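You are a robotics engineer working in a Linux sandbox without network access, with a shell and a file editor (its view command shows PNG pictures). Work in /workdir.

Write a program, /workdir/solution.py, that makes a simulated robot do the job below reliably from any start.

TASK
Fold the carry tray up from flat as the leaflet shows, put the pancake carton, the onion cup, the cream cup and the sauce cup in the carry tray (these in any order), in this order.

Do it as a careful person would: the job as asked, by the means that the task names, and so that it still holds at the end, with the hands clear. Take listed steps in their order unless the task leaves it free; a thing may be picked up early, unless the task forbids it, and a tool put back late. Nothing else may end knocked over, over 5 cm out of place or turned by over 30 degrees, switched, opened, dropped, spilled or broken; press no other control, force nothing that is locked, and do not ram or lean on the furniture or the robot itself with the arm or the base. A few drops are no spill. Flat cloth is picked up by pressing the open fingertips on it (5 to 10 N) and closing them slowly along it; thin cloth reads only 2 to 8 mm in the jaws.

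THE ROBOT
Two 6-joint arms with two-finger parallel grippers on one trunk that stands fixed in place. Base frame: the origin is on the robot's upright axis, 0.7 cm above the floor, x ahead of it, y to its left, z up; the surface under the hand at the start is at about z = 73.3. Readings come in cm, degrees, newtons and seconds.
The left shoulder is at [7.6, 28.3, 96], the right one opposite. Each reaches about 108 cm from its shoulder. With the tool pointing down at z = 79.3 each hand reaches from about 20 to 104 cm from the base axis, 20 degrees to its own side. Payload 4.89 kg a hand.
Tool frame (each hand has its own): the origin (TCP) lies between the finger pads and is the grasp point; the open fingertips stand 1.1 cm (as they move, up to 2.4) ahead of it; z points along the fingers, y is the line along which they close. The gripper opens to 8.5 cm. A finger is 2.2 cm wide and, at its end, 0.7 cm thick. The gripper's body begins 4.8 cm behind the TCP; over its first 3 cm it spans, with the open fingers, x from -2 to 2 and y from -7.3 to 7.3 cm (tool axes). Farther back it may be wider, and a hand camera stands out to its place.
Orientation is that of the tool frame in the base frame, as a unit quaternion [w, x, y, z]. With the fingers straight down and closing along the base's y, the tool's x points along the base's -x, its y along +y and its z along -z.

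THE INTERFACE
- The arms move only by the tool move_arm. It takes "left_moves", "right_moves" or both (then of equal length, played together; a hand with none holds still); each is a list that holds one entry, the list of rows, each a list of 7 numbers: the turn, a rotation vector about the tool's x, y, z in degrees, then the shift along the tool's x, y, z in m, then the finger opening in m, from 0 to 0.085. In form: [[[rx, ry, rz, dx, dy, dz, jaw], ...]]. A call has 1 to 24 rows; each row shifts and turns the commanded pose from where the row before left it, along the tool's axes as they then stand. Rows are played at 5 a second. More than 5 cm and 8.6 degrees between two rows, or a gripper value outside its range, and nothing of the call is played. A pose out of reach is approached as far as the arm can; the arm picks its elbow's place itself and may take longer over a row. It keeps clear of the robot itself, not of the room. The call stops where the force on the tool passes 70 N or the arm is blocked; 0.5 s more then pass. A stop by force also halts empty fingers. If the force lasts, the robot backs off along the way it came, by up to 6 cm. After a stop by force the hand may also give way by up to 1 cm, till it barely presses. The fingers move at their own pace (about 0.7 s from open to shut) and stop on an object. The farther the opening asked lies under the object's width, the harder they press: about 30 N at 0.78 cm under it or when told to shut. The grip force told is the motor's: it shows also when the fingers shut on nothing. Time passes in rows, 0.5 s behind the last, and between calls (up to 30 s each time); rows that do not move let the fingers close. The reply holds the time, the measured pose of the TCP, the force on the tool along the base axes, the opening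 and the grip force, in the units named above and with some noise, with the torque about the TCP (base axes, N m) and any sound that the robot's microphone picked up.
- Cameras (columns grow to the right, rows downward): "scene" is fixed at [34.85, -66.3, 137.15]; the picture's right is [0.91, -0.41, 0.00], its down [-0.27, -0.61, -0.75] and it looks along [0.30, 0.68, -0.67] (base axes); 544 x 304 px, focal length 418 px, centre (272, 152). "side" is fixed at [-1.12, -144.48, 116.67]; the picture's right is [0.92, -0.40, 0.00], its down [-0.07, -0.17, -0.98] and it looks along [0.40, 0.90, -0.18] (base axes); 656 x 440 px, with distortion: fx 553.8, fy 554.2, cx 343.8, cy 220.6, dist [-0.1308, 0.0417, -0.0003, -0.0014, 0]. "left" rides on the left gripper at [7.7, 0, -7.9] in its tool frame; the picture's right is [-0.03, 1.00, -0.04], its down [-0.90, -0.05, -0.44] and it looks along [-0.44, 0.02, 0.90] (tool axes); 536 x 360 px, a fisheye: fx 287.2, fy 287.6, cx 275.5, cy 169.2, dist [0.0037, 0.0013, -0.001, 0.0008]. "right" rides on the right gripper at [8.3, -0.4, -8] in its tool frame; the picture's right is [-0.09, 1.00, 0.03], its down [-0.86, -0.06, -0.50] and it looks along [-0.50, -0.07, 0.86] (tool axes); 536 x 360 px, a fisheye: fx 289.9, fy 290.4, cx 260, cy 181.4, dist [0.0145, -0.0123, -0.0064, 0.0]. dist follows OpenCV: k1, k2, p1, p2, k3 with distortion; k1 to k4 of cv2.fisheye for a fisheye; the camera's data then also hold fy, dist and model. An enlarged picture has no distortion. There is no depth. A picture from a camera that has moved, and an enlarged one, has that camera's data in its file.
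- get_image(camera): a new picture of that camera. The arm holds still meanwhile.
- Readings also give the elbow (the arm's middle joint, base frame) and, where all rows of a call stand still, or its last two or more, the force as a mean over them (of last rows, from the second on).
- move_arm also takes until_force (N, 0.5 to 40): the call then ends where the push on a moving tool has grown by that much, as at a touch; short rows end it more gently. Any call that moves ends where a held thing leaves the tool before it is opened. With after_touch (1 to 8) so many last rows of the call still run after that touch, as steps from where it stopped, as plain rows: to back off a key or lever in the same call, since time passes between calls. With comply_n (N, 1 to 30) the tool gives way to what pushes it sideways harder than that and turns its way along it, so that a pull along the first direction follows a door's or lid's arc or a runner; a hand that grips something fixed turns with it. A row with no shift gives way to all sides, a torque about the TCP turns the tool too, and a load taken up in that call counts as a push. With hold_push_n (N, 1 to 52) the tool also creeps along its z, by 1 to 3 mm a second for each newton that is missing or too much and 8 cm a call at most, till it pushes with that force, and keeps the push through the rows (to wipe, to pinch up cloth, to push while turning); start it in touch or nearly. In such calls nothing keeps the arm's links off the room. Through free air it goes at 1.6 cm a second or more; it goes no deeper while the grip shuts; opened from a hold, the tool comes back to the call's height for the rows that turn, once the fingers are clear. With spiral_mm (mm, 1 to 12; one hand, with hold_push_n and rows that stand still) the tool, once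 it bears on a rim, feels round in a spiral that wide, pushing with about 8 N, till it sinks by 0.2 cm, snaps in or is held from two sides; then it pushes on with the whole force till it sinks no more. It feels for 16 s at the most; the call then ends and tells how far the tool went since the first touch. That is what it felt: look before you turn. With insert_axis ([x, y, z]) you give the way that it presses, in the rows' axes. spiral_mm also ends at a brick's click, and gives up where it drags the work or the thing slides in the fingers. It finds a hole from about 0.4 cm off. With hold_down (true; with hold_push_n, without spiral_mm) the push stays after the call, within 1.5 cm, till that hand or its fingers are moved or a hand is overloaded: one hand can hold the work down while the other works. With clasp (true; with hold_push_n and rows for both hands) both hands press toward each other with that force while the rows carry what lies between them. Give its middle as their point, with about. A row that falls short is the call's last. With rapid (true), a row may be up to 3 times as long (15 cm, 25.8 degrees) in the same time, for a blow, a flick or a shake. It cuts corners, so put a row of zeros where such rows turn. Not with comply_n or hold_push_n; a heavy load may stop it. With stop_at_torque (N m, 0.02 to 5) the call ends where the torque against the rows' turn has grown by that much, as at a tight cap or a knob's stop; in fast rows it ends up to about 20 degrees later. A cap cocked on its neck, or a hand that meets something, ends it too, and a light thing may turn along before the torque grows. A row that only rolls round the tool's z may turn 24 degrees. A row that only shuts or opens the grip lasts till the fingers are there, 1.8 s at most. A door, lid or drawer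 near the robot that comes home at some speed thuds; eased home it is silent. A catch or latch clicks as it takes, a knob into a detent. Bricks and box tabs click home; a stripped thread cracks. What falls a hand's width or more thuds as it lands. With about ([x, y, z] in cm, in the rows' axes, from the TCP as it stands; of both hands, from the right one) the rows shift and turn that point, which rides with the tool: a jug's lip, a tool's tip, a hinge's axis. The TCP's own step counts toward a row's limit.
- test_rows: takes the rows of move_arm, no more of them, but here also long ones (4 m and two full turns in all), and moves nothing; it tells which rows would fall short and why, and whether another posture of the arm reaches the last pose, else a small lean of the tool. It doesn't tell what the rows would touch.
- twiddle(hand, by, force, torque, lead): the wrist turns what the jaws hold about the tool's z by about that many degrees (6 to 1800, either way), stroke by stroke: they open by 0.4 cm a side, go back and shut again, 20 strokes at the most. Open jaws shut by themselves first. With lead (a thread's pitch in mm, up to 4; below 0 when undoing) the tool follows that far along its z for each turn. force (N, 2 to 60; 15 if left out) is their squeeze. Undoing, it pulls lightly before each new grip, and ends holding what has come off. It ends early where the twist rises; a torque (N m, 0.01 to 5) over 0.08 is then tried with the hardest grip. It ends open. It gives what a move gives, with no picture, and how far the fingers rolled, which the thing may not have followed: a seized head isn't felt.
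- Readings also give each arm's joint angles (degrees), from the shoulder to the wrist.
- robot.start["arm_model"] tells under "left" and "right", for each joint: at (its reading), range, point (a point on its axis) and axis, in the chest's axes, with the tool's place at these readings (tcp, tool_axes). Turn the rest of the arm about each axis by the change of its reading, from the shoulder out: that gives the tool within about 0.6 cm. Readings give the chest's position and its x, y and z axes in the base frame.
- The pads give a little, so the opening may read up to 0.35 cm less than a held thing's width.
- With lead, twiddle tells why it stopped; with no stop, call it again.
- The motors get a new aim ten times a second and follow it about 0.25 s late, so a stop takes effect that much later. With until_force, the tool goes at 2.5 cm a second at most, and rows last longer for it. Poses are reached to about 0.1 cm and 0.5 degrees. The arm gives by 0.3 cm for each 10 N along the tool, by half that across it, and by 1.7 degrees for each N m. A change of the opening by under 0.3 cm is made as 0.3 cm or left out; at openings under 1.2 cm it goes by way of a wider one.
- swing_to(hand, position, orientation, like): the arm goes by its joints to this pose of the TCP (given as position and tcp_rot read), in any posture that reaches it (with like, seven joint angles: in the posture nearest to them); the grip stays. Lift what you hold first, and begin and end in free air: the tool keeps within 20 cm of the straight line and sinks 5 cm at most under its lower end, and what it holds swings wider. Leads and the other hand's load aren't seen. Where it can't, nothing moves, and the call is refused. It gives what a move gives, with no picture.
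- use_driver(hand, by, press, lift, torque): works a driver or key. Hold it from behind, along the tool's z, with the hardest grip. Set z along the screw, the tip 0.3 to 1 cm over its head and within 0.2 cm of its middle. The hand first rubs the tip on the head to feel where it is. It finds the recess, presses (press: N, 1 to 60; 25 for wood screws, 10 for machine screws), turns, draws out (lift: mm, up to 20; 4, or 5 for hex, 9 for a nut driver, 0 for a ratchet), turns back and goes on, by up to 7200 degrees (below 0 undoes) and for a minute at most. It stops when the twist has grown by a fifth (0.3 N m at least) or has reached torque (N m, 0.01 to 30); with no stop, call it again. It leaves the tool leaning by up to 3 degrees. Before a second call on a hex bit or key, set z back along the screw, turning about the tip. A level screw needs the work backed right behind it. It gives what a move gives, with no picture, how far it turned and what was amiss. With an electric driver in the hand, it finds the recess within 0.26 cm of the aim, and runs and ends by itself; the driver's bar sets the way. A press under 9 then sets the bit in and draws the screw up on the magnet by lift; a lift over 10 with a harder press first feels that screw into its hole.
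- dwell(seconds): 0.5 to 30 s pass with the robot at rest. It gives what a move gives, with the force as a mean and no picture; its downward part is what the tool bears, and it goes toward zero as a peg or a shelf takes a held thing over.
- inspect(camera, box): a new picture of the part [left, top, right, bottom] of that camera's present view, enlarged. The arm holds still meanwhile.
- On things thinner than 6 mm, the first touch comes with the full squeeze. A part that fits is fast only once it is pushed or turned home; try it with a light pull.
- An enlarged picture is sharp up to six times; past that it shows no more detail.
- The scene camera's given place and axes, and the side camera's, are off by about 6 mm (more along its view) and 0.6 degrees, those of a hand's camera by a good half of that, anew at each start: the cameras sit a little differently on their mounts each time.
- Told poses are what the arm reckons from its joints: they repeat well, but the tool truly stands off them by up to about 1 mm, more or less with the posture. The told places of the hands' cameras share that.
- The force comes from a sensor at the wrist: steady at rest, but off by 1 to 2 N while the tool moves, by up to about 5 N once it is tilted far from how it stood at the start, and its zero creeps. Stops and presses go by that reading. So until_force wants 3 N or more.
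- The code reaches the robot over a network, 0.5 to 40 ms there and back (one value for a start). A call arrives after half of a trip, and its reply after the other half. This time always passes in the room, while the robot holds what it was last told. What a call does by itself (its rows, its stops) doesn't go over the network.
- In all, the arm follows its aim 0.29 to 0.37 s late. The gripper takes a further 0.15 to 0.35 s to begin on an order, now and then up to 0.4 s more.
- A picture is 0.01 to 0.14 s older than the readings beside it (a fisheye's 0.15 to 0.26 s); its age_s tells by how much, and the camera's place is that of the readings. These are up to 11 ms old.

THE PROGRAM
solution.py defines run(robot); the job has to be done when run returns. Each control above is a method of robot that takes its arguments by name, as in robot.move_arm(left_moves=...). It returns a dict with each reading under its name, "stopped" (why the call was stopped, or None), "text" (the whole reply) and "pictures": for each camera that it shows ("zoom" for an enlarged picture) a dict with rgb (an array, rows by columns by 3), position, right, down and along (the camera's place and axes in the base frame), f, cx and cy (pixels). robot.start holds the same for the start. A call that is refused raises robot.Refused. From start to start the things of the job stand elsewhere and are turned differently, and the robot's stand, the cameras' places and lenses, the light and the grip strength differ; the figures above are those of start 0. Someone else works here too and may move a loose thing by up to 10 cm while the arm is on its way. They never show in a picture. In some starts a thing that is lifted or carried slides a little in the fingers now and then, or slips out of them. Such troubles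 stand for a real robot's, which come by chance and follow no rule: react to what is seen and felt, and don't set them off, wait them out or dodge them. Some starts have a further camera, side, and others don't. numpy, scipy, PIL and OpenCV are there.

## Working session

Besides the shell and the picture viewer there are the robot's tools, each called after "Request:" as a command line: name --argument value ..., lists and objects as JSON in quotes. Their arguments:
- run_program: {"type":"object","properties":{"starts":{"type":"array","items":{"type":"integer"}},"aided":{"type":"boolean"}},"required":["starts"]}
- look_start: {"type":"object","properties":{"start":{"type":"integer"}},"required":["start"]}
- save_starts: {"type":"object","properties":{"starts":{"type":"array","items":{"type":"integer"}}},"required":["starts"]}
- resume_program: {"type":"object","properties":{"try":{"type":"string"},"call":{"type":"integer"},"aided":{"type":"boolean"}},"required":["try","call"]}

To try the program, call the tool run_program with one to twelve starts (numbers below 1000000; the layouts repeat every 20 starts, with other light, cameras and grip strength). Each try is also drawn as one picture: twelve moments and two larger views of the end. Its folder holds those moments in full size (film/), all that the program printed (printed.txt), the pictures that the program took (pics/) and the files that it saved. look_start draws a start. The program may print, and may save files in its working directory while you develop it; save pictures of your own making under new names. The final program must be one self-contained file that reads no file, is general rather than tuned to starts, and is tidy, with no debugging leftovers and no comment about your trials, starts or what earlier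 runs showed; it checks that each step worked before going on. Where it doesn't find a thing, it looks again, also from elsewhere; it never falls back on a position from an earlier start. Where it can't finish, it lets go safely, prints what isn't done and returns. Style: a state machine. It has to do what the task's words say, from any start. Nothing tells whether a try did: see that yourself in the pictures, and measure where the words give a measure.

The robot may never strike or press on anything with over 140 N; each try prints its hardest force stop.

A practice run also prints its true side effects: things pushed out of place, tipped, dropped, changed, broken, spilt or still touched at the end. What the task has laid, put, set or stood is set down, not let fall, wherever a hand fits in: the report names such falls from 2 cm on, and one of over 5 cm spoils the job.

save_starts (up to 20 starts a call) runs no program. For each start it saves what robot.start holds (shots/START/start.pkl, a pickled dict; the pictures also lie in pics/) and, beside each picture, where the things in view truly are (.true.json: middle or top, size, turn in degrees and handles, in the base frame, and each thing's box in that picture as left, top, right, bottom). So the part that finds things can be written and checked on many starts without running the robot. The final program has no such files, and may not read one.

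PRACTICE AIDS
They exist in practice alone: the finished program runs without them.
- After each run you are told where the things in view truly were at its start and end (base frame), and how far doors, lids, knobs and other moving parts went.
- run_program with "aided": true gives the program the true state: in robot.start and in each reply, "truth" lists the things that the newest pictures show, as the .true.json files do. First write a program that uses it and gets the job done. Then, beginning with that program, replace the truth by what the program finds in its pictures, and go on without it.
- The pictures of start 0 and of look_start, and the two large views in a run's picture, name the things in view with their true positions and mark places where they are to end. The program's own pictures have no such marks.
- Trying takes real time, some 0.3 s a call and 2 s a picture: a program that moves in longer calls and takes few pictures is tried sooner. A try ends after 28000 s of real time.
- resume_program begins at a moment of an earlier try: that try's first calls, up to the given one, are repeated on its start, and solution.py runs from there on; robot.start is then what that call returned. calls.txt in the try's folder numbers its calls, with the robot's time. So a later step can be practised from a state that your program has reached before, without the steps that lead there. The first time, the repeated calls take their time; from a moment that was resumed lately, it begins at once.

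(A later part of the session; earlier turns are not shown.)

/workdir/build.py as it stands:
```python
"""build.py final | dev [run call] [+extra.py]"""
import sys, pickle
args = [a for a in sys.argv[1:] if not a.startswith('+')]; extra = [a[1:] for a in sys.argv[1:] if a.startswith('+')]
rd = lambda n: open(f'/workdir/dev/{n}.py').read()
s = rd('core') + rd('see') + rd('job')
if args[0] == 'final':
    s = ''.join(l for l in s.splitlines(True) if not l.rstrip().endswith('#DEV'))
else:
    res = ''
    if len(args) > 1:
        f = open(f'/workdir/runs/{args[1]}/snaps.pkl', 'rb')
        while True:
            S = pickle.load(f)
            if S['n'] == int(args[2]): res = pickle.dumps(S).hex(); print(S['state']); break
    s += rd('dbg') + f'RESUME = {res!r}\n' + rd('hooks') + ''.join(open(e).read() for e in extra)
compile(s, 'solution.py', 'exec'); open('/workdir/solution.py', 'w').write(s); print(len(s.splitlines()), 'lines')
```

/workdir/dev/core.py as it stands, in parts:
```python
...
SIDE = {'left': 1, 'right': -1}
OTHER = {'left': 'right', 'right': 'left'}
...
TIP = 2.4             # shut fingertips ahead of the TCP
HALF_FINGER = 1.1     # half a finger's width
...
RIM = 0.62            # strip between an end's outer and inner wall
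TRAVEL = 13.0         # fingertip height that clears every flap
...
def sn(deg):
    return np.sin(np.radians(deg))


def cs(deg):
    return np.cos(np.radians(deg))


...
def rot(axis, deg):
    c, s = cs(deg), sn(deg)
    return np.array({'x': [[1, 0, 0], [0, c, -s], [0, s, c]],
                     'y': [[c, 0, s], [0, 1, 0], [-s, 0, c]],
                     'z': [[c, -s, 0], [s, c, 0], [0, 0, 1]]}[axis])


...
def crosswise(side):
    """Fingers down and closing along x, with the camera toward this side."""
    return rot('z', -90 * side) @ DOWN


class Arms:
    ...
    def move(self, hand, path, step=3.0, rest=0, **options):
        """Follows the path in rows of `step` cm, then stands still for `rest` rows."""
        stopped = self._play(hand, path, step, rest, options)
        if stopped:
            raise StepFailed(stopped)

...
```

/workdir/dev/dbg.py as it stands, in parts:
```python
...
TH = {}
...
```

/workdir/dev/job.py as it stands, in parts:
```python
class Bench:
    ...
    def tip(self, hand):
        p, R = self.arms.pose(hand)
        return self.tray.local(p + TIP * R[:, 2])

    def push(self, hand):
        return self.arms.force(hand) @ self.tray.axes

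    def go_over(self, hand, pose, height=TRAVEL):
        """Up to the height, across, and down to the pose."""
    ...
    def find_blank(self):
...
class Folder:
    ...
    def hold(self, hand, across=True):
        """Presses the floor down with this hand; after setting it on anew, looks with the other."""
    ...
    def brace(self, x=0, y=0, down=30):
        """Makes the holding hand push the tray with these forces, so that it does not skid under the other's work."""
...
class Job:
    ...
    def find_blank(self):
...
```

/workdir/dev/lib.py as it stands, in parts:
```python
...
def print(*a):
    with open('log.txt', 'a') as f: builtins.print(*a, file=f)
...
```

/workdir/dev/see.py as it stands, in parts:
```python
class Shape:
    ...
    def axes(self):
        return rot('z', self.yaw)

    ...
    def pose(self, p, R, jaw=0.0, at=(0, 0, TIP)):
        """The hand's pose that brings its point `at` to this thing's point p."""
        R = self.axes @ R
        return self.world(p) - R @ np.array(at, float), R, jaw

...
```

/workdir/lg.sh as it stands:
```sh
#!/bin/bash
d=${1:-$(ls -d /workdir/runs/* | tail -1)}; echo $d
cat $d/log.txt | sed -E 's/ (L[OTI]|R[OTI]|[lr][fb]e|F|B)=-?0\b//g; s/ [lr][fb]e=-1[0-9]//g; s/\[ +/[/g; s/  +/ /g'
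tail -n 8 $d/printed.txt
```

```bash
cd /workdir && cat dev/dbg.py dev/hooks.py dev/e_one.py; cat dev/e_hold.py | head -n 60; ls dev tmp | head -n 80
```

```text
import pickle, builtins, copy
from scipy.optimize import least_squares
np.set_printoptions(precision=2, suppress=True, linewidth=200)
def log(*a):
    with open('log.txt', 'a') as f: builtins.print(*a, file=f)
TH = {}
SH = {'front wall':'F','back wall':'B','left front ear':'lfe','left back ear':'lbe','right front ear':'rfe','right back ear':'rbe','left outer wall':'LO','left wall top':'LT','left inner wall':'LI','right outer wall':'RO','right wall top':'RT','right inner wall':'RI'}
def note(r):
    t = r.get('truth') or []
    for x in t: TH[x['name']] = dict(x)
    return {x['name']: x for x in t}
def true_tray(r, T=None):
    t = note(r); c = np.array(TH['carry tray']['centre'])
    if T is None:
        L, W, _ = TH['carry tray']['size']
        h = np.mean([np.linalg.norm((np.array(x['pivot']) - c)[:2]) - L / 2 - 0.62 * ('inner' in n) for n, x in TH.items() if 'inner' in n or 'wall top' in n])
        T = Tray([c[0], c[1], TH['carry tray']['foot_top_z'][0]]).update(dict(a=W / 2, b=L / 2, h=h))
    T.centre[:2] = c[:2]; T.yaw = (TH['carry tray']['yaw']) % 180 - 90
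    return T
LAST = {}
def sh(J, tag, h):
    A, T = J.arms, J.tray; p, R = A.pose(h); t = note(A.reply)
    now = {v: round(t['carry tray ' + k]['now']) for k, v in SH.items() if 'carry tray ' + k in t}
    if 'carry tray' in t: now['T'] = (*t['carry tray']['centre'][:2], t['carry tray']['yaw'])
    ch = ' '.join('%s=%s' % (k, v) for k, v in now.items() if (LAST.get(k, 0) != v if k == 'T' else abs(LAST.get(k, 0) - v) > 1))
    LAST.update({k: v for k, v in now.items() if k == 'T' or abs(LAST.get(k, 0) - v) > 1})
    log('%.0f' % A.reply['time'], h[0], tag, T.local(p + R[:, 2] * TIP), 'F', np.round(A.force(h) @ T.axes, 1), *(['w', A.width(h), A.squeeze(h)] if A.width(h) > 0.2 else []), ch, *[l for l in A.reply['text'].splitlines() if l.startswith('heard')], (A.reply.get('stopped') or '')[:70])
def record(J, tag, h):
    r = J.arms.robot.get_image(camera=h); note(r); pic = dict(r['pictures'][h]); pic['rgb'] = cv2.imencode('.png', pic['rgb'])[1]
    with open('views.pkl', 'ab') as f: pickle.dump(dict(tag=tag, hand=h, pic=pic, poses={k: J.arms.pose(k) for k in SIDE}, jaws={k: J.arms.width(k) for k in SIDE}, truth=dict(TH)), f)
import sys, traceback
KEY={('wall',1):'back wall',('wall',-1):'front wall'}
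for _e,_n in ((1,'left'),(-1,'right')):
    KEY.update({('outer',_e):_n+' outer wall',('rim',_e):_n+' wall top',('inner',_e):_n+' inner wall',('ear',1,_e):_n+' back ear',('ear',-1,_e):_n+' front ear'})
class Spy:
    def __init__(self, robot): self._r = robot; self.start = robot.start; self.Refused = robot.Refused; self.n = 0; self.hand = 'left'
    def __getattr__(self, k):
        f = getattr(self._r, k)
        def call(**a):
            self.n += 1
            for h in SIDE:
                if h + '_moves' in a: self.hand = h
            r = f(**a); note(r); self.last = r; return r
        return call
G = {}
def who():
    n = [f.name for f in traceback.extract_stack()]
    n = [x for x in n if x not in ('who', 'take_', '_play', 'move', 'travel', 'feel', 'dwell', 'view_', 'view', 'track_', 'spot_', 'note', '<dictcomp>')]
    return n[-2] + '>' + n[-1] if n[-1] in ('go_over', 'look', 'overview', 'park', 'brace') else n[-1]
def take_(self, reply, f=Arms._take):
    f(self, reply); w = who()
    if 'go_over' not in w or reply['stopped'] or self.carrier: sh(G['job'].bench, '#%d %s' % (self.robot.n, w), self.robot.hand)
Arms._take = take_
def view_(self, hand, pose=None, f=Bench.view):
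    v = f(self, hand, pose); pic = dict(v.picture); pic['rgb'] = cv2.imencode('.png', pic['rgb'])[1]; G['v'] = G.get('v', -1) + 1
    with open('views.pkl', 'ab') as o: pickle.dump(dict(tag=who(), hand=hand, pic=pic, poses={k: self.arms.pose(k) for k in SIDE}, jaws={k: self.arms.width(k) for k in SIDE}, truth=dict(TH), blinds=self.arms.blinds(hand), mount=self.mounts[hand].copy(), tray=self.tray.values, unsure=self.unsure), o)
    return v
Bench.view = view_
def compare(T):
    s = ' '.join('%s=%.0f' % (SH[KEY[k]], t) + ('/%.0f' % TH['carry tray ' + KEY[k]]['now'] if 'carry tray ' + KEY[k] in TH else '') for k, t in T.folds.items() if abs(t - G.get(k, 0)) > 4)
    G.update({k: t for k, t in T.folds.items() if abs(t - G.get(k, 0)) > 4})
    if 'carry tray' not in TH: return '%s %.1f %s' % (T.centre, T.yaw, s)
    t = TH['carry tray']
    return 'err %s %.1f %s' % (-T.local([*t['centre'][:2], t['foot_top_z'][0]]), (T.yaw - t['yaw']) % 180 - 90, s)
def track_(self, view, loose, f=Bench.track):
    try: f(self, view, loose)
    finally: log('  SEE v%d' % G['v'], who(), 'q%.2f' % fit.share, compare(self.tray))
Bench.track = track_
def spot_(self, name, view, f=Bench.spot):
    it = f(self, name, view)
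    if it: log('  ITEM v%d' % G['v'], who(), name[:5], 'q%.2f' % fit.share, self.tray.local(it.centre)[:2], *(['err', (it.centre - TH[name]['centre'])[:2], 'dw %.2f dh %.2f' % (2 * it.b - TH[name]['size'][1], it.h - TH[name]['size'][2]), 'tilt', TH[name]['tilt']] if name in TH else ['w %.2f' % (2 * it.b)]))
    return it
Bench.spot = spot_
def snapshot(J):
    b = J.bench
    return dict(tray=b.tray.values, mounts=b.mounts, aim=b.arms.aim, jaw=b.arms.jaw, carrier=b.arms.carrier, holder=J.folder and J.folder.holder, reply={k: v for k, v in b.arms.reply.items() if k != 'pictures'},
                items=J.loader and {n: i.values for n, i in J.loader.items.items()}, origin=J.loader and J.loader.origin, todo={k: v for k, v in J.__dict__.items() if isinstance(v, list)}, n=b.arms.robot.n)
def wrap(name):
    f = getattr(Job, name)
    def state(self):
        log('== STATE', name, 'call', self.bench.arms.robot.n)
        with open('snaps.pkl', 'ab') as o: pickle.dump(dict(snapshot(self), state=name), o)
        try: return f(self)
        except Exception as p: log('!! FAILED', name, p); raise
        finally:
            if name == 'find_blank':
                T = self.bench.tray; log('  BLANK q%.2f' % fit.share, T.centre, '%.1f' % T.yaw, np.array([T.a, T.b, T.h]), compare(T), *self.bench.mounts.values())
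                if 'carry tray' in TH: X = true_tray({}); log('  dims err', np.array([T.a - X.a, T.b - X.b, T.h - X.h]))
    setattr(Job, name, state)
for _s in State:
    if hasattr(Job, _s.name.lower()): wrap(_s.name.lower())
def run(robot):
    note(robot.start); spy = Spy(robot)
    if RESUME:
        S = pickle.loads(bytes.fromhex(RESUME)); spy.start = S['reply']; spy.n = S['n']
    G['job'] = J = Job(spy)
    if RESUME:
        b = J.bench; b.tray.update(S['tray']); b.mounts = S['mounts']; b.arms.aim, b.arms.jaw, b.arms.carrier = S['aim'], S['jaw'], S['carrier']
        J.folder, J.loader = Folder(b), Loader(b); J.folder.holder = S['holder']; J.loader.origin = S['origin']; J.__dict__.update(S['todo'])
        J.loader.items = {n: ITEMS[n][0](ITEMS[n][1], [0, 0, 0], 0, 0, 0, 0).update(v) for n, v in S['items'].items()}
        J.find_blank = lambda: State[S['state'].upper()]
    if 'experiment' in globals(): return experiment(J)
    J.run(); log('END clicks', J.bench.arms.clicks, 'undone:', J.undone())
def experiment(J):
    try: getattr(J, J.find_blank().name.lower())()
    except StepFailed: pass
def experiment(J):
    J.find_blank(); b, F, A, T = J.bench, J.folder, J.bench.arms, J.bench.tray
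    def out(*a):
        with open('res.txt', 'a') as f: builtins.print(*a, file=f)
    VARS = ['slow', 'plain', 'nolift']
    for trial in range(42):
        name = VARS[trial % 3]; push = 48
        hand, holder, s = 'right', 'left', 1; e = SIDE[holder]
        def bear_down(shift, rest):
            axis = [float(v) for v in -UP @ A.aim[holder][1]]
            if name == 'plain':
                A.move(holder, [A.shifted(holder, shift - UP * (push - b.push(holder)[2]) / 42)], 0.2, 4)
            else:
                A.move(holder, [A.shifted(holder, shift)], 0.25, rest, hold_push_n=push, hold_down=True, insert_axis=axis)
        F.bear_down = bear_down
        def at(u, z): return T.pose([s * (T.a + u), 2.0 * e, z], DOWN, 0, (s * HALF_FINGER, 0, TIP))
        res = []
        try:
            R, pt, y = rot('x', -22 * e) @ DOWN, (0, 0.7 * e, TIP), e * 4.5
            b.go_over(holder, T.pose([0, y, 1.5], R, 0, pt), 3 if trial else TRAVEL)
            A.feel(holder, [T.pose([0, y, -1], R, 0, pt)]); F.holder = holder
            F.bear_down(0, 10); F.brace([11 * s, 0, 0])
            if name == 'plain': F.brace([11 * s, 0, 0])
            b.look(hand)
            edge = T.h; radius, z = edge - 0.35, -0.15
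            b.go_over(hand, at(edge + 0.9, 0.6))
            A.move(hand, [at(edge + 0.9, z), at(radius, z)], 0.25, rest=3)
            p = b.push(hand); z += np.clip((p[2] - 4) / 25, -0.15, 0.1); res += [round(p[0], 1), b.push(holder)]
            missing = min(20 - p[0], 16); r0, z0 = radius, z; radius -= missing / 20; z -= 0.01 * missing
            if name == 'slow':
                path = [at(r, zz) for r, zz in np.linspace((r0, z0), (radius, z), 7)[1:]] + [at(radius, z)] + [at(radius * cs(t), radius * sn(t)) for t in range(0, 15, 2)]
            elif name == 'nolift': path = [at(radius, z)] * 4
            else: path = [at(radius, z)] * 2 + [at(radius * cs(t), radius * sn(t)) for t in (8, 14)]
            A.move(hand, path, rest=1)
            res += [b.push(hand), b.push(holder), TH['carry tray back wall']['now']]
            A.move(hand, [at(edge + 0.9, 1.5 * (name != 'nolift')), at(edge + 0.9, 4)], 1)
            F.let_go()
        except StepFailed as p:
            res.append('STOP ' + re.sub(r'the force on the tool passed its limit|\(the readings.*', '', str(p)))
            J.back_off()
        out(trial, name, *res)
dev:
core.py
core_old.py
dbg.py
e1.py
e_hold.py
e_kin.py
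e_one.py
e_roll.py
hooks.py
job.py
job0.py
lib.py
off.py
see.py
see_old.py
stub.py

tmp:
a.png
all_scene.png
job_030.py
job_034.py
l.txt
lay.py
o1.txt
o2.txt
r1.py
r2.py
see_030.py
sz.py
t1.py
t2.py
t3.py
t4.py
t5.py
t6.py
t7.py
t8.py
t9.py
```

```bash
cd /workdir && cat > dev/e_slide.py <<'EOF'
def experiment(J):
    J.find_blank(); b, F, A, T = J.bench, J.folder, J.bench.arms, J.bench.tray
    def out(*a):
        with open('res.txt', 'a') as f: builtins.print(*a, file=f)
    hand = J.ends[0]; e = SIDE[hand]; edge = T.h - 0.2
    VARS = [('base', 0, -0.15, np.eye(3)), ('x+2', 2, -0.15, np.eye(3)), ('x-2', -2, -0.15, np.eye(3)), ('z0', 0, 0.0, np.eye(3)), ('z.12', 0, 0.12, np.eye(3)),
            ('tiltx3', 0, -0.15, rot('x', -3 * e)), ('tiltx-3', 0, -0.15, rot('x', 3 * e)), ('yaw3', 0, -0.15, rot('z', 3))]
    first = True
    for trial in range(48):
        name, x, z, Q = VARS[trial % len(VARS)]
        def at(u, z): return T.pose([x, e * (T.b + T.h + RIM + u), z], Q @ crosswise(e), 0, (-HALF_FINGER, 0, TIP))
        res = []
        try:
            b.go_over(hand, at(edge + 0.9, 0.6), TRAVEL if first else 0.6); first = False
            A.move(hand, [at(edge + 0.9, z), at(edge + 0.05, z)], 0.25, rest=3)
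            res += [b.tip(hand), b.push(hand)]
        except StepFailed as p:
            res.append('STOP ' + re.sub(r'the force on the tool passed its limit|\(the readings.*', '', str(p)))
        A.move(hand, [at(edge + 0.9, 0.8)], 0.5, rest=1)
        out(trial, name, *res)
EOF
python3 build.py dev 040_start28 98 +dev/e_slide.py
```

```text
crease
1323 lines
```

Request:
resume_program --try "040_start28" --call 98 --aided true

```text
start 28: the program crashed; ended at 501 s after 114 calls; force stops 16, the hardest at 92 N; side effects: carry is still touched; picture: runs/041_start28/film.png
truly, at the start (base frame, cm): carry tray middle [49.7, -3.2, 74.0], turned -120.0 degrees; pancake carton middle [48.4, 21.8, 75.9], turned -38.0 degrees; carry tray inside top [50.1, -3.4, 74.1], turned -120.0 degrees; onion cup middle [61.9, 23.0, 75.6], turned -100.0 degrees; cream cup middle [47.8, -43.0, 75.6], turned -71.0 degrees; sauce cup middle [58.2, -41.9, 75.6], turned -110.0 degrees; carry tray left inner wall middle [59.2, 13.0, 74.0], turned to 0.0 degrees (shut 90.0, open 0.0); carry tray left wall top middle [57.7, 10.5, 74.0], turned to 0.0 degrees (shut 90.0, open 0.0); carry tray left front ear middle [47.9, 13.1, 74.0], turned to 0.0 degrees (shut 90.0, open 0.0); carry tray left outer wall middle [56.3, 7.9, 74.0], turned to 0.0 degrees (shut 90.0, open 0.0); carry tray left back ear middle [64.9, 3.2, 74.0], turned to 0.0 degrees (shut 90.0, open 0.0); carry tray front wall middle [41.1, 1.8, 74.0], turned to 0.0 degrees (shut 90.0, open 0.0); leaflet middle [80.3, -2.2, 87.1], turned -100.0 degrees; carry tray right back ear middle [51.6, -19.6, 74.0], turned to 0.0 degrees (shut 90.0, open 0.0); carry tray back wall middle [58.3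, -8.3, 74.0], turned to 0.0 degrees (shut 90.0, open 0.0); carry tray right inner wall middle [40.3, -19.5, 74.0], turned to 0.0 degrees (shut 90.0, open 0.0)
truly, at the end (base frame, cm): carry tray middle [49.6, -3.2, 74.0], turned -120.0 degrees; pancake carton middle [48.4, 21.8, 75.9], turned -38.0 degrees; carry tray inside top [49.9, -3.4, 74.1], turned -120.0 degrees; onion cup middle [61.9, 23.0, 75.6], turned -100.0 degrees; cream cup middle [47.8, -43.0, 75.6], turned -71.0 degrees; sauce cup middle [58.2, -41.9, 75.6], turned -110.0 degrees; carry tray right inner wall middle [40.2, -19.5, 74.0], turned to -0.0 degrees (shut 90.0, open 0.0); carry tray left front ear middle [51.0, 7.9, 76.8], turned to 82.2 degrees (shut 90.0, open 0.0); carry tray left back ear middle [58.4, 3.4, 76.8], turned to 86.5 degrees (shut 90.0, open 0.0); carry tray left outer wall middle [56.1, 8.0, 74.0], turned to 0.0 degrees (shut 90.0, open 0.0); carry tray right wall top middle [41.7, -17.0, 74.0], turned to -0.0 degrees (shut 90.0, open 0.0); carry tray front wall middle [43.0, 0.6, 76.6], turned to 83.8 degrees (shut 90.0, open 0.0); carry tray left wall top middle [57.5, 10.5, 74.0], turned to 0.1 degrees (shut 90.0, open 0.0); carry tray back wall middle [56.2, -7.0, 76.6], turned to 83.7 degrees (shut 90.0, open 0.0); carry tray right outer wall middle [43.2, -14.4, 74.0], turned to 0.0 degrees (shut 90.0, open 0.0); carry tray left inner wall middle [59.0, 13.1, 74.0], turned to 0.0 degrees (shut 90.0, open 0.0)
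truly, parts that move: carry tray left inner wall turns from 90 (shut) to 0 (open) degrees: 0 at the start, 0 to 0 on the way, 0 at the end; carry tray left wall top turns from 90 (shut) to 0 (open) degrees: 0 at the start, 0 to 0.1 on the way, 0.1 at the end; carry tray left front ear turns from 90 (shut) to 0 (open) degrees: 0 at the start, -27.9 to 140.1 on the way, 82.2 at the end; carry tray left outer wall turns from 90 (shut) to 0 (open) degrees: 0 at the start, 0 to 0 on the way, 0 at the end; carry tray left back ear turns from 90 (shut) to 0 (open) degrees: 0 at the start, -27.9 to 147.3 on the way, 86.5 at the end; carry tray front wall turns from 90 (shut) to 0 (open) degrees: 0 at the start, 0 to 146.1 on the way, 83.8 at the end; carry tray right back ear turns from 90 (shut) to 0 (open) degrees: 0 at the start, -27.9 to 143.3 on the way, 84.1 at the end; carry tray back wall turns from 90 (shut) to 0 (open) degrees: 0 at the start, 0 to 146.6 on the way, 83.7 at the end
Traceback (most recent call last):
  File "solution.py", line 1302, in run
    if 'experiment' in globals(): return experiment(J)
                                         ~~~~~~~~~~^^^
  File "solution.py", line 1322, in experiment
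    A.move(hand, [at(edge + 0.9, 0.8)], 0.5, rest=1)
    ~~~~~~^^^^^^^^^^^^^^^^^^^^^^^^^^^^^^^^^^^^^^^^^^
  File "solution.py", line 99, in move
    raise StepFailed(stopped)
<run_path>.StepFailed: stopped in row 1 (right hand): the force on the tool passed its limit at 80 N (the readings are from after the stop); the commanded pose is now the measured one
```

```bash
cd /workdir && sort -k2,2 -s runs/041_start28/res.txt; grep -n "stopped" runs/041_start28/log.txt | head -n 20 | cut -c1-150
```

```text
0 base [ -0.05 -22.42   0.07] [-1.05 -2.01  6.47]
8 base STOP stopped in row 7 (right hand):  at 70 N 
16 base STOP stopped in row 9 (right hand):  at 70 N 
24 base STOP stopped in row 8 (right hand):  at 71 N 
32 base [  0.05 -22.54   0.08] [-0.7  -4.03  8.66]
6 tiltx-3 STOP stopped in row 8 (right hand):  at 83 N 
14 tiltx-3 [  0.07 -22.46   0.1 ] [-0.93 -2.06  7.05]
22 tiltx-3 [  0.07 -22.48   0.13] [-0.54 -1.62  6.95]
30 tiltx-3 [  0.01 -22.5    0.12] [-0.69 -4.44 10.49]
5 tiltx3 STOP stopped in row 8 (right hand):  at 92 N 
13 tiltx3 [  0.04 -22.48   0.13] [-2.02 -4.1  11.61]
21 tiltx3 STOP stopped in row 10 (right hand):  at 77 N 
29 tiltx3 STOP stopped in row 7 (right hand):  at 92 N 
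1 x+2 [  1.91 -22.5    0.05] [-1.8  -4.56  6.66]
9 x+2 [  2.02 -22.55   0.06] [-0.03 -4.66  6.97]
17 x+2 [  2.03 -22.46   0.05] [-0.65 -2.7   7.83]
25 x+2 [  1.97 -22.49   0.06] [-0.93 -3.45  7.32]
33 x+2 [  2.01 -22.49   0.06] [-0.83 -1.75  6.8 ]
2 x-2 STOP stopped in row 9 (right hand):  at 70 N 
10 x-2 STOP stopped in row 7 (right hand):  at 70 N 
18 x-2 STOP stopped in row 7 (right hand):  at 70 N 
26 x-2 STOP stopped in row 9 (right hand):  at 75 N 
34 x-2 STOP stopped in row 9 (right hand):  at 84 N 
7 yaw3 [  0.07 -22.56   0.08] [-1.34 -4.75  9.94]
15 yaw3 STOP stopped in row 9 (right hand):  at 70 N 
23 yaw3 STOP stopped in row 7 (right hand):  at 74 N 
31 yaw3 [  0.09 -22.57   0.08] [-0.7  -6.04 10.42]
4 z.12 [ -0.06 -22.46   0.18] [ 0.39 -0.11 -0.39]
12 z.12 [  0.06 -22.44   0.13] [ 0.49 -0.41 -0.55]
20 z.12 [  0.03 -22.52   0.14] [ 0.09 -0.41 -0.63]
28 z.12 [  0.06 -22.46   0.13] [ 0.05 -0.41 -0.59]
36 z.12 [  0.06 -22.46   0.14] [ 0.32 -0.23  0.43]
3 z0 [ -0.08 -22.43   0.07] [ 0.38 -0.74 -0.22]
11 z0 [  0.01 -22.43   0.08] [-0.07 -2.06  3.54]
19 z0 [ -0.05 -22.52   0.06] [ 0.36 -0.32 -0.56]
27 z0 [  0.03 -22.47   0.06] [-0.38 -1.28  3.47]
35 z0 [  0.04 -22.48   0.06] [-0.26 -0.98  3.11]
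5:307 r #106 experiment [ -2.01 -22.71   0.05] F [1.1 0.3 0.6]  stopped in row 9 (right hand): the force on the tool passed its limit 
11:325 r #115 experiment [ -0.02 -22.94   0.23] F [1.2 0.7 2.6]  stopped in row 8 (right hand): the force on the tool passed its limit 
13:330 r #118 experiment [  0.02 -22.69   0.13] F [0.4 0.3 0.5]  stopped in row 8 (right hand): the force on the tool passed its limit 
17:340 r #124 experiment [  0.01 -22.86   0.08] F [ 1.2 -0.5 -0.1]  stopped in row 7 (right hand): the force on the tool passed its limit 
21:351 r #130 experiment [ -2.01 -22.87   0.08] F [ 0.  -0.8 -1. ]  stopped in row 7 (right hand): the force on the tool passed its limit 
31:380 r #145 experiment [  0.09 -22.46   0.07] F [-1.7 -2.   8.8]  stopped in row 9 (right hand): the force on the tool passed its limit 
33:385 r #148 experiment [  0.02 -22.84   0.11] F [1.5 0.8 0.5]  stopped in row 9 (right hand): the force on the tool passed its limit 
37:396 r #154 experiment [ -2.   -22.99   0.07] F [ 0.5 -0.2  0.1]  stopped in row 7 (right hand): the force on the tool passed its limit 
43:413 r #163 experiment [ -0.01 -22.62   0.11] F [-8.2 -8.3 34.9]  stopped in row 10 (right hand): the force on the tool passed its limit
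47:424 r #169 experiment [  0.12 -22.87   0.06] F [1.4 0.7 0.8]  stopped in row 7 (right hand): the force on the tool passed its limit 
49:428 r #172 experiment [  0.   -22.74   0.07] F [ 0.3 -0.5  0. ]  stopped in row 8 (right hand): the force on the tool passed its limit 
53:440 r #178 experiment [ -1.97 -22.74   0.06] F [-0.4 -0.2 -0.1] T=(49.6, -3.2, -120.0) stopped in row 9 (right hand): the force on the tool passed 
59:456 r #187 experiment [ -0.01 -23.09   0.12] F [ 0.6 -0.   1. ]  stopped in row 7 (right hand): the force on the tool passed its limit 
69:484 r #202 experiment [ -1.99 -22.72   0.1 ] F [0.8 0.4 0.3]  stopped in row 9 (right hand): the force on the tool passed its limit 
75:501 r #211 experiment [ -0.04 -22.97   0.14] F [-0.4 -1.6  0.6]  stopped in row 8 (right hand): the force on the tool passed its limit 
76:501 r #212 experiment [ -0.01 -22.94   0.1 ] F [0.5 0.1 0.6]  stopped in row 1 (right hand): the force on the tool passed its limit 
```

```bash
cd /workdir && ls runs/041_start28/film | head -n 20; ./lg.sh runs/040_start25 | grep -B6 -A3 FAILED | cut -c1-220; echo; ./lg.sh runs/040_start39 | grep -B9 -A3 FAILED | cut -c1-220; echo; ./lg.sh runs/040_start21 | grep -B14 -A3 FAILED | cut -c1-220
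```

```text
00_0s.png
01_29s.png
02_51s.png
03_79s.png
04_115s.png
05_141s.png
06_188s.png
07_225s.png
08_284s.png
09_351s.png
10_413s.png
11_501s.png
== STATE lift_end call 115
335 l #116 hold>brace [0.04 6.47 0.45] F [3.8 4.3 31.1] 
337 l #117 hold>brace [0.04 6.47 0.45] F [0.8 2.1 30.4] 
343 r #119 lift_end [0.01 -17.64 3.28] F [-0.3 0.5 -0.8] w 0.32 30.9 RI=64 
348 r #120 lift_end [0. -12.47 8.36] F [1.2 -0.3 -3.3] w 0.29 30.6 RO=59 RI=49 
349 r #121 lift_end [0.11 -12.45 8.35] F [0.6 -0.4 -3.1] w 4.51 0.1 RO=26 RI=52 stopped in row 1 (left hand): the force on the tool passed its limit a
!! FAILED lift_end stopped in row 1 (left hand): the force on the tool passed its limit at 70 N (the readings are from after the stop); the commanded pose is now the measured one
352 r #122 back_off [-0.01 -12.49 8.33] F [2.1 -0. 1.2] w 5.52 0.1 
354 r #123 back_off [-0.03 -12.48 13. ] F [2. -0.3 1. ] w 5.57 0.1 
356 l #124 let_go [0.07 6.47 3.94] F [-0.1 0.2 0.6] 

513 r #193 lift_end [-0. -16.91 11.63] F [0.2 0.6 0.2] w 8.53 0.0 
 SEE v30 lift_end>look q0.96 err [-0.01 -0.13 -0.07] -0.3 RO=27/89
== STATE roll_end call 195
519 l #196 hold>brace [0.02 5.7 0.48] F [-1.2 -0.4 29.9] 
528 r #198 roll_end [-4.3 -11.76 3.6 ] F [1.2 -1.9 0.4] lfe=89 lbe=89 LO=85 
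533 r #199 roll_end [-4.27 -14. 3.39] F [0.3 -0.7 0.7] w 4.24 0.0 
537 r #200 roll_end [-4.26 -8.48 5.11] F [-2.6 0.2 -0.1] w 4.28 0.3 LT=6 LI=81 
539 r #201 roll_end [-4.31 -9.38 3.13] F [-0.7 4.9 3.7] w 4.37 3.2 LT=10 LI=123 
540 r #202 roll_end [-4.31 -8.88 3.21] F [-0.1 0.1 0.2] w 3.0 2.5 LT=8 LI=128 T=(48.2, -8.5, 91.0) stopped in row 5 (left hand): the force on the tool passed its limit a
!! FAILED roll_end stopped in row 5 (left hand): the force on the tool passed its limit at 70 N (the readings are from after the stop); the commanded pose is now the measured one
542 r #203 back_off [-4.23 -8.81 3.27] F [-0. 0.8 1.3] w 3.99 0.5 LO=83 LI=122 
545 r #204 back_off [-4.25 -8.78 12.89] F [0.2 0.6 -0.2] w 3.99 0.1 lbe=86 LT=1 LI=69 T=(48.2, -8.3, 91.0) 
547 l #205 let_go [0.01 5.74 4.03] F [-0.4 -1.5 0.7] 

547 r #202 lift_end [0.06 -11.59 8.52] F [2.2 -0. -1.9] w 8.51 0.0 rfe=84 RT=1 RI=53 
549 r #203 lift_end [-0.02 -16.82 11.53] F [0.4 0.4 0. ] w 8.51 0.2 RO=26 
 SEE v31 lift_end>look q0.97 err [-0.04 -0.1 -0.07] 0.6 RO=27/26
== STATE roll_end call 205
556 l #206 hold>brace [-0.05 5.67 0.48] F [0.6 0.1 29.6] 
565 r #208 roll_end [-4.34 -11.67 3.92] F [1.6 -1.6 0.3] rfe=89 RO=84 RT=3 
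570 r #209 roll_end [-4.35 -13.89 3.77] F [0.5 -0.8 -0.3] w 4.29 0.1 
574 r #210 roll_end [-4.36 -8.37 5.43] F [0. 0.6 3.7] w 4.32 0.3 RT=6 RI=82 
576 r #211 roll_end [-4.35 -9.25 3.57] F [0.8 4. 4.9] w 4.39 2.8 rbe=89 RT=10 RI=124 
579 r #212 roll_end [-4.33 -8.63 3.65] F [0.2 2.8 3.9] w 2.97 1.2 RO=87 RT=7 RI=129 stopped in row 7 (right hand): the held thing left the tool; the comma
580 r #213 roll_end [-4.33 -8.68 3.54] F [-0.8 1.8 3.4] w 2.97 0.8 
583 r #214 roll_end [-4.28 -8.73 1.84] F [0.7 4.7 6. ] w 2.24 1.7 RO=91 RT=21 RI=137 
585 r #215 roll_end [-4.3 -9.01 1.46] F [1. 6.6 4.8] w 1.58 3.2 RT=41 RI=128 
588 r #216 roll_end [-4.3 -9.36 1.23] F [0.6 7.1 2.1] w 0.99 1.9 RT=57 RI=122 
!! FAILED roll_end an end wall is not between the fingers
590 r #217 back_off [-4.34 -9.31 1.26] F [1.2 2.2 0.6] w 2.01 0.4 RT=48 
594 r #218 back_off [-4.32 -9.49 12.95] F [0.4 0.2 0.1] w 1.95 0.0 rfe=86 RT=28 RI=79 
596 l #219 let_go [-0.26 5.69 2.83] F [0.9 -0.1 -0.4] T=(50.7, 24.7, -82.0) 
```

View /workdir/runs/041_start28/film.png

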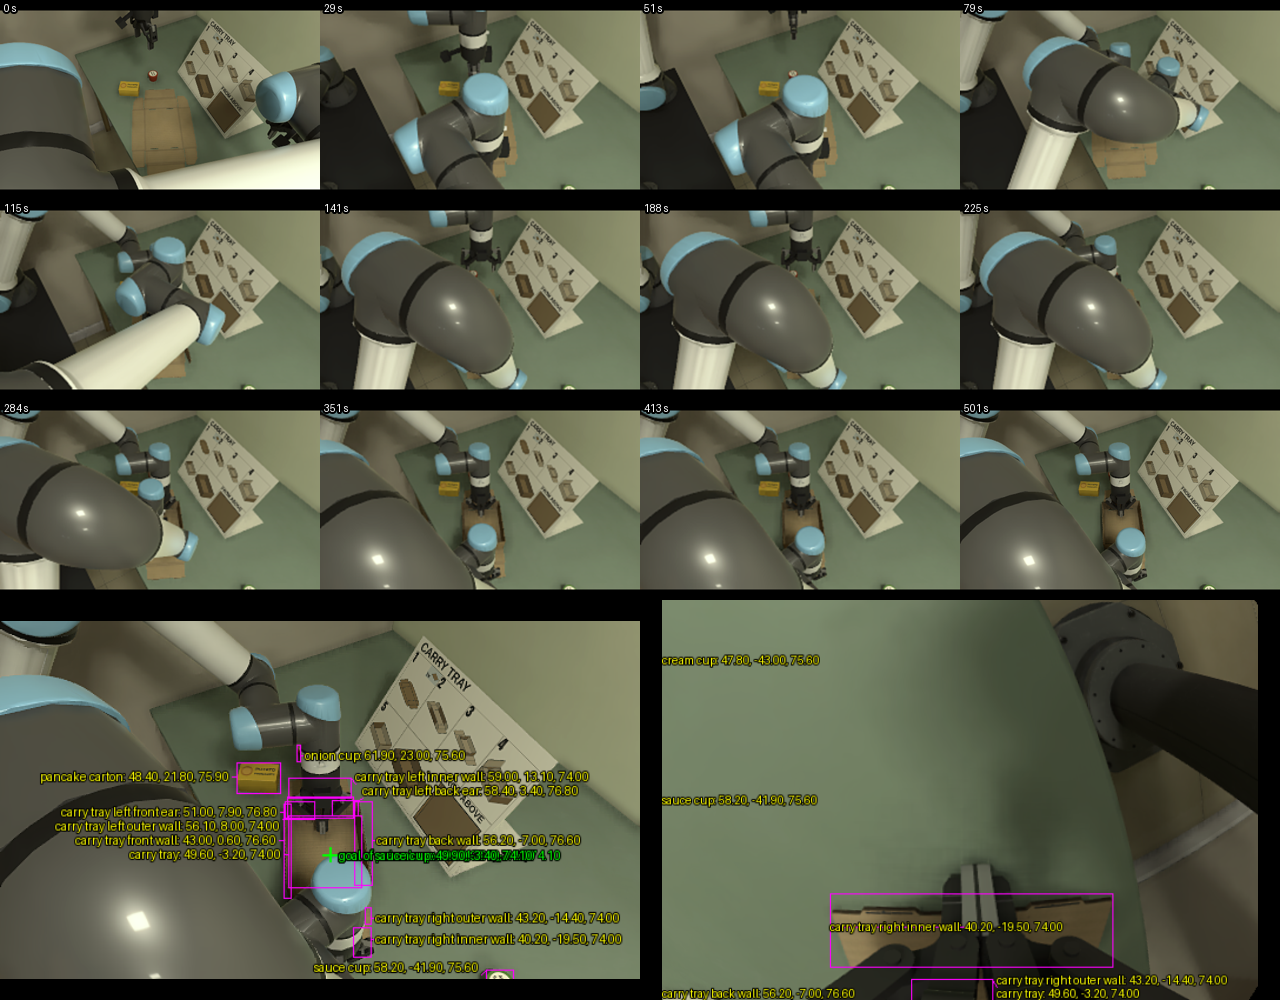

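```bash
cd /workdir && cat > dev/e_slide.py <<'EOF'
def experiment(J):
    J.find_blank(); b, F, A, T = J.bench, J.folder, J.bench.arms, J.bench.tray
    def out(*a):
        with open('res.txt', 'a') as f: builtins.print(*a, file=f)
    hand = J.ends[0]; e = SIDE[hand]; edge = T.h - 0.2
    F.hold(OTHER[hand]); F.brace(y=6 * e, down=42)
    VARS = [(n, x) for n in ('skim', 'felt1', 'felt0') for x in (-2, -1)]
    first = True; outward = np.array([0, e, 0])
    for trial in range(42):
        name, x = VARS[trial % len(VARS)]
        def at(u, z): return T.pose([x, e * (T.b + T.h + RIM + u), z], crosswise(e), 0, (-HALF_FINGER, 0, TIP))
        res = []
        try:
            b.go_over(hand, at(edge + 0.9, 0.6), TRAVEL if first else 0.6); first = False
            radius, z = edge - 0.35, -0.15
            if name == 'skim':
                A.move(hand, [at(edge + 0.6, 0.12), at(edge + 0.05, 0.08), at(radius, z)], 0.25, rest=3)
            else:
                A.move(hand, [at(edge + 0.9, z)], 0.25, rest=3)
                p = b.push(hand); res.append(round(p[2], 1))
                z += (p[2] - (1.5 if name == 'felt1' else -0.7)) / 33
                A.move(hand, [at(edge + 0.9, z)] * 2 + [at(radius, z)], 0.25, rest=3)
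            p = b.push(hand); res += [b.tip(hand), p]
            z += np.clip((p[2] - 4) / 25, -0.15, 0.1)
            missing, pull = 15 - p @ outward, max(0, T.axes[0] @ outward)
            load = [(radius - k * missing / (27 - 7 * pull), z - k * 0.01 * missing * pull) for k in (0.35, 0.7, 1, 1)]
            A.move(hand, [at(*each) for each in load], rest=2); res += [b.push(hand)]
            r = load[-1][0]
            A.move(hand, [at(r * cs(t), r * sn(t)) for t in (1, 4, 7, 9)], rest=2); res += [b.push(hand), TH['carry tray right inner wall']['now']]
        except StepFailed as p:
            res.append('STOP ' + re.sub(r'the force on the tool passed its limit|\(the readings.*', '', str(p)))
        with suppress(StepFailed): A.move(hand, [at(edge + 0.9, 0.8)], 0.5, rest=1)
        out(trial, name, x, *res)
        if 'STOP' in str(res[-1]):
            with suppress(StepFailed): F.brace(y=6 * e, down=42)
EOF
python3 build.py dev 040_start28 98 +dev/e_slide.py
```

```text
crease
1338 lines
```

Request:
resume_program --try "040_start28" --call 98 --aided true

```text
start 28: the program ran to its end; ended at 764 s after 241 calls; force stops 1, the hardest at 88 N; side effects: carry is still touched; picture: runs/042_start28/film.png
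truly, at the start (base frame, cm): carry tray middle [49.7, -3.2, 74.0], turned -120.0 degrees; pancake carton middle [48.4, 21.8, 75.9], turned -38.0 degrees; carry tray inside top [50.1, -3.4, 74.1], turned -120.0 degrees; onion cup middle [61.9, 23.0, 75.6], turned -100.0 degrees; cream cup middle [47.8, -43.0, 75.6], turned -71.0 degrees; sauce cup middle [58.2, -41.9, 75.6], turned -110.0 degrees; carry tray left inner wall middle [59.2, 13.0, 74.0], turned to 0.0 degrees (shut 90.0, open 0.0); carry tray left wall top middle [57.7, 10.5, 74.0], turned to 0.0 degrees (shut 90.0, open 0.0); carry tray left front ear middle [47.9, 13.1, 74.0], turned to 0.0 degrees (shut 90.0, open 0.0); carry tray left outer wall middle [56.3, 7.9, 74.0], turned to 0.0 degrees (shut 90.0, open 0.0); carry tray left back ear middle [64.9, 3.2, 74.0], turned to 0.0 degrees (shut 90.0, open 0.0); carry tray front wall middle [41.1, 1.8, 74.0], turned to 0.0 degrees (shut 90.0, open 0.0); leaflet middle [80.3, -2.2, 87.1], turned -100.0 degrees; carry tray right back ear middle [51.6, -19.6, 74.0], turned to 0.0 degrees (shut 90.0, open 0.0); carry tray back wall middle [58.3, -8.3, 74.0], turned to 0.0 degrees (shut 90.0, open 0.0); carry tray right inner wall middle [40.3, -19.5, 74.0], turned to 0.0 degrees (shut 90.0, open 0.0)
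truly, at the end (base frame, cm): carry tray middle [49.4, -3.2, 74.0], turned -121.0 degrees; pancake carton middle [48.4, 21.8, 75.9], turned -38.0 degrees; carry tray inside top [49.8, -3.4, 74.1], turned -121.0 degrees; cream cup middle [47.8, -43.0, 75.6], turned -71.0 degrees; sauce cup middle [58.2, -41.9, 75.6], turned -110.0 degrees; carry tray right inner wall middle [39.6, -19.2, 74.2], turned to 1.2 degrees (shut 90.0, open 0.0); carry tray left back ear middle [58.4, 3.2, 76.8], turned to 86.4 degrees (shut 90.0, open 0.0); carry tray left front ear middle [51.1, 8.0, 76.8], turned to 82.2 degrees (shut 90.0, open 0.0); carry tray left outer wall middle [56.2, 7.9, 74.0], turned to 0.0 degrees (shut 90.0, open 0.0); carry tray right wall top middle [41.2, -16.7, 74.0], turned to 1.1 degrees (shut 90.0, open 0.0); carry tray left wall top middle [57.7, 10.4, 74.0], turned to 0.1 degrees (shut 90.0, open 0.0); carry tray back wall middle [55.9, -7.1, 76.6], turned to 83.7 degrees (shut 90.0, open 0.0); carry tray front wall middle [43.0, 0.8, 76.6], turned to 83.8 degrees (shut 90.0, open 0.0); carry tray right outer wall middle [42.7, -14.2, 74.0], turned to 0.5 degrees (shut 90.0, open 0.0); carry tray left inner wall middle [59.2, 12.9, 74.0], turned to -0.0 degrees (shut 90.0, open 0.0); carry tray right front ear middle [40.4, -9.6, 76.8], turned to 85.0 degrees (shut 90.0, open 0.0)
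truly, parts that move: carry tray left inner wall turns from 90 (shut) to 0 (open) degrees: 0 at the start, 0 to 0 on the way, -0 at the end; carry tray left wall top turns from 90 (shut) to 0 (open) degrees: 0 at the start, 0 to 0.1 on the way, 0.1 at the end; carry tray left front ear turns from 90 (shut) to 0 (open) degrees: 0 at the start, 0 to 82.3 on the way, 82.2 at the end; carry tray left outer wall turns from 90 (shut) to 0 (open) degrees: 0 at the start, 0 to 0 on the way, 0 at the end; carry tray left back ear turns from 90 (shut) to 0 (open) degrees: 0 at the start, 0 to 86.5 on the way, 86.4 at the end; carry tray front wall turns from 90 (shut) to 0 (open) degrees: 0 at the start, 0 to 83.8 on the way, 83.8 at the end; carry tray right back ear turns from 90 (shut) to 0 (open) degrees: 0 at the start, 0 to 84.2 on the way, 84.2 at the end; carry tray back wall turns from 90 (shut) to 0 (open) degrees: 0 at the start, 0 to 83.7 on the way, 83.7 at the end
```

```bash
cd /workdir && d=$(ls -d runs/* | tail -n 1); echo $d; sort -k2,3 -s $d/res.txt
```

```text
runs/042_start28
5 felt0 -1 5.9 [ -1.01 -22.29   0.07] [ 0.89 -8.58  3.16] [  1.44 -16.17   5.44] [  2.1  -14.49   0.1 ] 2.5
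11 felt0 -1 6.8 [ -1.   -22.29   0.07] [ 1.72 -8.96  1.39] [  1.   -16.58   8.06] [  2.24 -14.04   0.27] 2.1
17 felt0 -1 8.2 [ -1.02 -22.29   0.09] [ 0.19 -5.36  0.06] [  0.83 -19.28   8.16] [  2.22 -16.69   0.31] 2.3
23 felt0 -1 6.8 [ -1.02 -22.24   0.07] [ 1.25 -6.67  1.97] [  1.66 -15.7    5.07] [  2.61 -14.49   0.23] 1.9
29 felt0 -1 7.7 [ -1.02 -22.21   0.09] [ 2.03 -6.02 -0.19] [  1.46 -15.63   7.54] [  2.77 -13.92   0.01] 1.9
35 felt0 -1 5.7 [ -1.06 -22.22   0.06] [-1.3  -6.45  3.69] [ -1.27 -15.25   5.74] [  0.01 -13.05   0.57] 2.0
41 felt0 -1 5.6 [ -0.95 -22.16   0.07] [ 2.07 -4.59  1.37] [  1.18 -15.62   8.14] [  2.12 -13.47  -0.11] 2.0
4 felt0 -2 8.0 [ -2.04 -22.29   0.07] [ 2.04 -5.65 -0.24] [  1.62 -16.98   7.96] [ -0.39 -17.28   0.2 ] 2.9
10 felt0 -2 6.3 [ -2.08 -22.29   0.07] [-1.87 -6.86  3.56] [ -1.35 -15.74   5.93] [ -0.44 -17.14   0.18] 2.0
16 felt0 -2 8.8 [ -2.04 -22.3    0.07] [-0.25 -5.48  0.09] [ -1.35 -16.39   8.45] [ -0.2  -17.99   0.24] 2.7
22 felt0 -2 9.0 [ -2.08 -22.22   0.07] [-0.8  -5.17  0.48] [ -1.19 -15.87   5.3 ] [ -1.36 -15.13   0.35] 2.2
28 felt0 -2 7.6 [ -2.02 -22.22   0.07] [ 0.27 -4.51  2.33] [  1.56 -16.66   5.57] [  2.23 -17.76   0.17] 2.4
34 felt0 -2 6.5 [ -2.02 -22.19   0.07] [ 1.45 -4.58  0.07] [  1.5  -16.62   8.07] [  0.53 -15.81  -0.05] 2.5
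40 felt0 -2 5.6 [ -2.01 -22.17   0.06] [ 0.44 -2.7   0.58] [  0.81 -17.2    7.7 ] [  1.53 -17.66   0.27] 2.6
3 felt1 -1 5.7 [ -1.01 -22.31   0.07] [  0.43 -10.13   5.35] [  1.19 -13.63   4.7 ] [  1.68 -11.44   0.18] 1.7
9 felt1 -1 5.9 [ -1.02 -22.31   0.05] [ 0.32 -7.57  4.24] [  1.69 -15.77   5.09] [  2.21 -13.75  -0.3 ] 2.2
15 felt1 -1 9.7 [ -0.97 -22.32   0.08] [ 1.09 -7.3   0.2 ] [  0.88 -17.03   7.98] [  2.28 -15.71   0.  ] 1.7
21 felt1 -1 9.2 [ -0.93 -22.27   0.08] [ 1.19 -7.26  2.89] [  1.65 -16.02   5.33] [  2.24 -13.79   0.15] 2.0
27 felt1 -1 7.9 [ -0.99 -22.24   0.09] [ 0.71 -6.95  3.59] [  1.48 -13.39   4.62] [  2.7  -14.11   0.32] 1.7
33 felt1 -1 5.2 [ -0.99 -22.2    0.07] [ 1.59 -5.52  2.61] [  1.4  -16.03   8.18] [  2.67 -14.08   0.03] 2.1
39 felt1 -1 5.1 [ -1.   -22.19   0.08] [ 0.43 -4.72  3.  ] [  1.03 -15.79   8.33] [  2.51 -13.     0.43] 2.5
2 felt1 -2 7.4 [ -2.04 -22.29   0.07] [ 2.99 -8.36  2.86] [  2.06 -16.97   5.23] [  1.81 -15.14   0.05] 1.4
8 felt1 -2 6.0 [ -2.04 -22.28   0.06] [ 1.44 -9.68  4.26] [ -0.4  -13.25   5.58] [ -0.77 -14.53   0.17] 2.2
14 felt1 -2 4.1 STOP stopped in row 5 (right hand):  at 88 N 
20 felt1 -2 8.0 [ -1.96 -22.23   0.07] [ 0.7  -5.27  2.98] [  1.42 -16.11   5.73] [  1.63 -15.15   0.08] 2.2
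26 felt1 -2 8.8 [ -2.05 -22.21   0.06] [ 0.16 -6.41  3.62] [ -0.88 -16.12   5.61] [ -1.   -15.61   0.45] 1.8
32 felt1 -2 5.7 [ -2.03 -22.2    0.05] [ 0.53 -5.7   5.51] [  1.73 -16.14   5.79] [ -0.91 -14.73   0.24] 2.2
38 felt1 -2 5.1 [ -2.03 -22.16   0.06] [-0.9  -3.57  3.45] [ -0.62 -15.6    5.42] [ -0.8  -14.03   0.08] 2.4
1 skim -1 [ -1.02 -22.31   0.06] [ 0.29 -9.48  6.29] [  0.92 -16.39   7.51] [  1.65 -13.77   0.15] 3.2
7 skim -1 [ -1.03 -22.31   0.07] [-0.24 -8.69  6.28] [  0.73 -13.4    7.06] [  2.2  -13.36  -0.31] 2.4
13 skim -1 [ -0.99 -22.28   0.07] [  0.2  -10.36   6.56] [  1.12 -13.19   4.4 ] [  1.31 -11.49  -0.06] 2.0
19 skim -1 [ -0.97 -22.25   0.06] [-0.41 -8.36  8.88] [  0.66 -13.74   7.3 ] [  1.48 -13.83   0.5 ] 1.9
25 skim -1 [ -0.99 -22.25   0.05] [ 0.1  -7.71  7.98] [  0.76 -13.64   6.65] [  1.71 -14.12  -0.19] 2.1
31 skim -1 [ -1.   -22.21   0.07] [-0.2  -5.13  5.32] [  1.48 -15.76   7.78] [  2.89 -16.91   0.31] 2.2
37 skim -1 [ -1.01 -22.18   0.07] [ 0.13 -5.42  5.3 ] [  1.37 -12.77   7.02] [  2.9  -13.8   -0.24] 1.9
0 skim -2 [ -1.98 -22.32   0.09] [  1.98 -10.34   6.46] [  4.07 -16.21   4.33] [  2.   -15.44  -0.24] 1.3
6 skim -2 [ -2.06 -22.27   0.08] [-1.64 -7.28  6.8 ] [ -1.22 -16.83   8.54] [ -0.54 -14.4    0.35] 2.4
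12 skim -2 [ -2.08 -22.27   0.08] [ -1.42 -10.03   9.6 ] [ -1.36 -13.48   7.72] [ -0.54 -12.98   0.25] 2.0
18 skim -2 [ -2.01 -22.26   0.07] [-1.25 -7.55  9.42] [  1.66 -13.7    7.44] [ -0.4  -14.71   0.36] 2.4
24 skim -2 [ -2.08 -22.24   0.06] [-1.17 -7.57  9.67] [  1.82 -13.71   7.48] [ -0.37 -14.45   0.15] 2.2
30 skim -2 [ -2.04 -22.18   0.07] [-0.61 -7.54  9.28] [  1.32 -13.56   7.72] [ -0.08 -14.3    0.16] 2.3
36 skim -2 [ -2.02 -22.18   0.06] [-1.01 -4.12  6.49] [  2.36 -16.     6.01] [  1.92 -15.43   0.18] 2.8
```

```bash
cd /workdir && for d in runs/034* runs/040*; do echo -n "$d: "; grep -E ' pry \[' $d/log.txt | sed -E 's/\[ +/[/g; s/  +/ /g' | awk '{z=$7; gsub(/\]/,"",z); if (z+0<0.5) printf "%s ", z}'; echo; done
```

```text
runs/034_start20: 0.04 0.02 0.02 0.05 
runs/034_start22: 0.01 0.02 -0.01 0.01 0.01 0.01 
runs/034_start24: 0. 0.01 0.01 -0.02 
runs/034_start27: 0.01 0. 0. -0.01 
runs/034_start29: -0.05 -0.07 0. 0.01 -0.06 0. 
runs/034_start33: 0.04 0.05 0. 0.04 
runs/034_start35: -0.02 0.02 0.03 0.02 0.03 
runs/034_start37: 0.14 0.03 0.03 0.11 0.03 
runs/040_start21: -0.01 0.07 0.08 0.04 0.05 0.06 
runs/040_start23: 0. -0.03 0.01 0. 
runs/040_start25: -0.01 -0.01 0. 0. 0.02 0.02 
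runs/040_start26: -0.01 0. 0.05 -0.03 0.01 
runs/040_start28: 0.1 0.04 0.07 0.06 0.07 0.05 0.02 
runs/040_start30: 0.02 0.03 0.03 -0.01 0.02 
runs/040_start31: 0.03 0.02 0.03 0.01 0.04 0.03 0.03 
runs/040_start32: -0.05 -0.08 0.03 -0.07 0.05 
runs/040_start34: 0.02 0.09 0.06 0.11 
runs/040_start36: 0.02 0.04 0.04 0. 0.01 -0.02 -0.01 
runs/040_start38: 0.03 0.02 0.02 0.03 
runs/040_start39: 0.04 0. 0.04 0.01 
```

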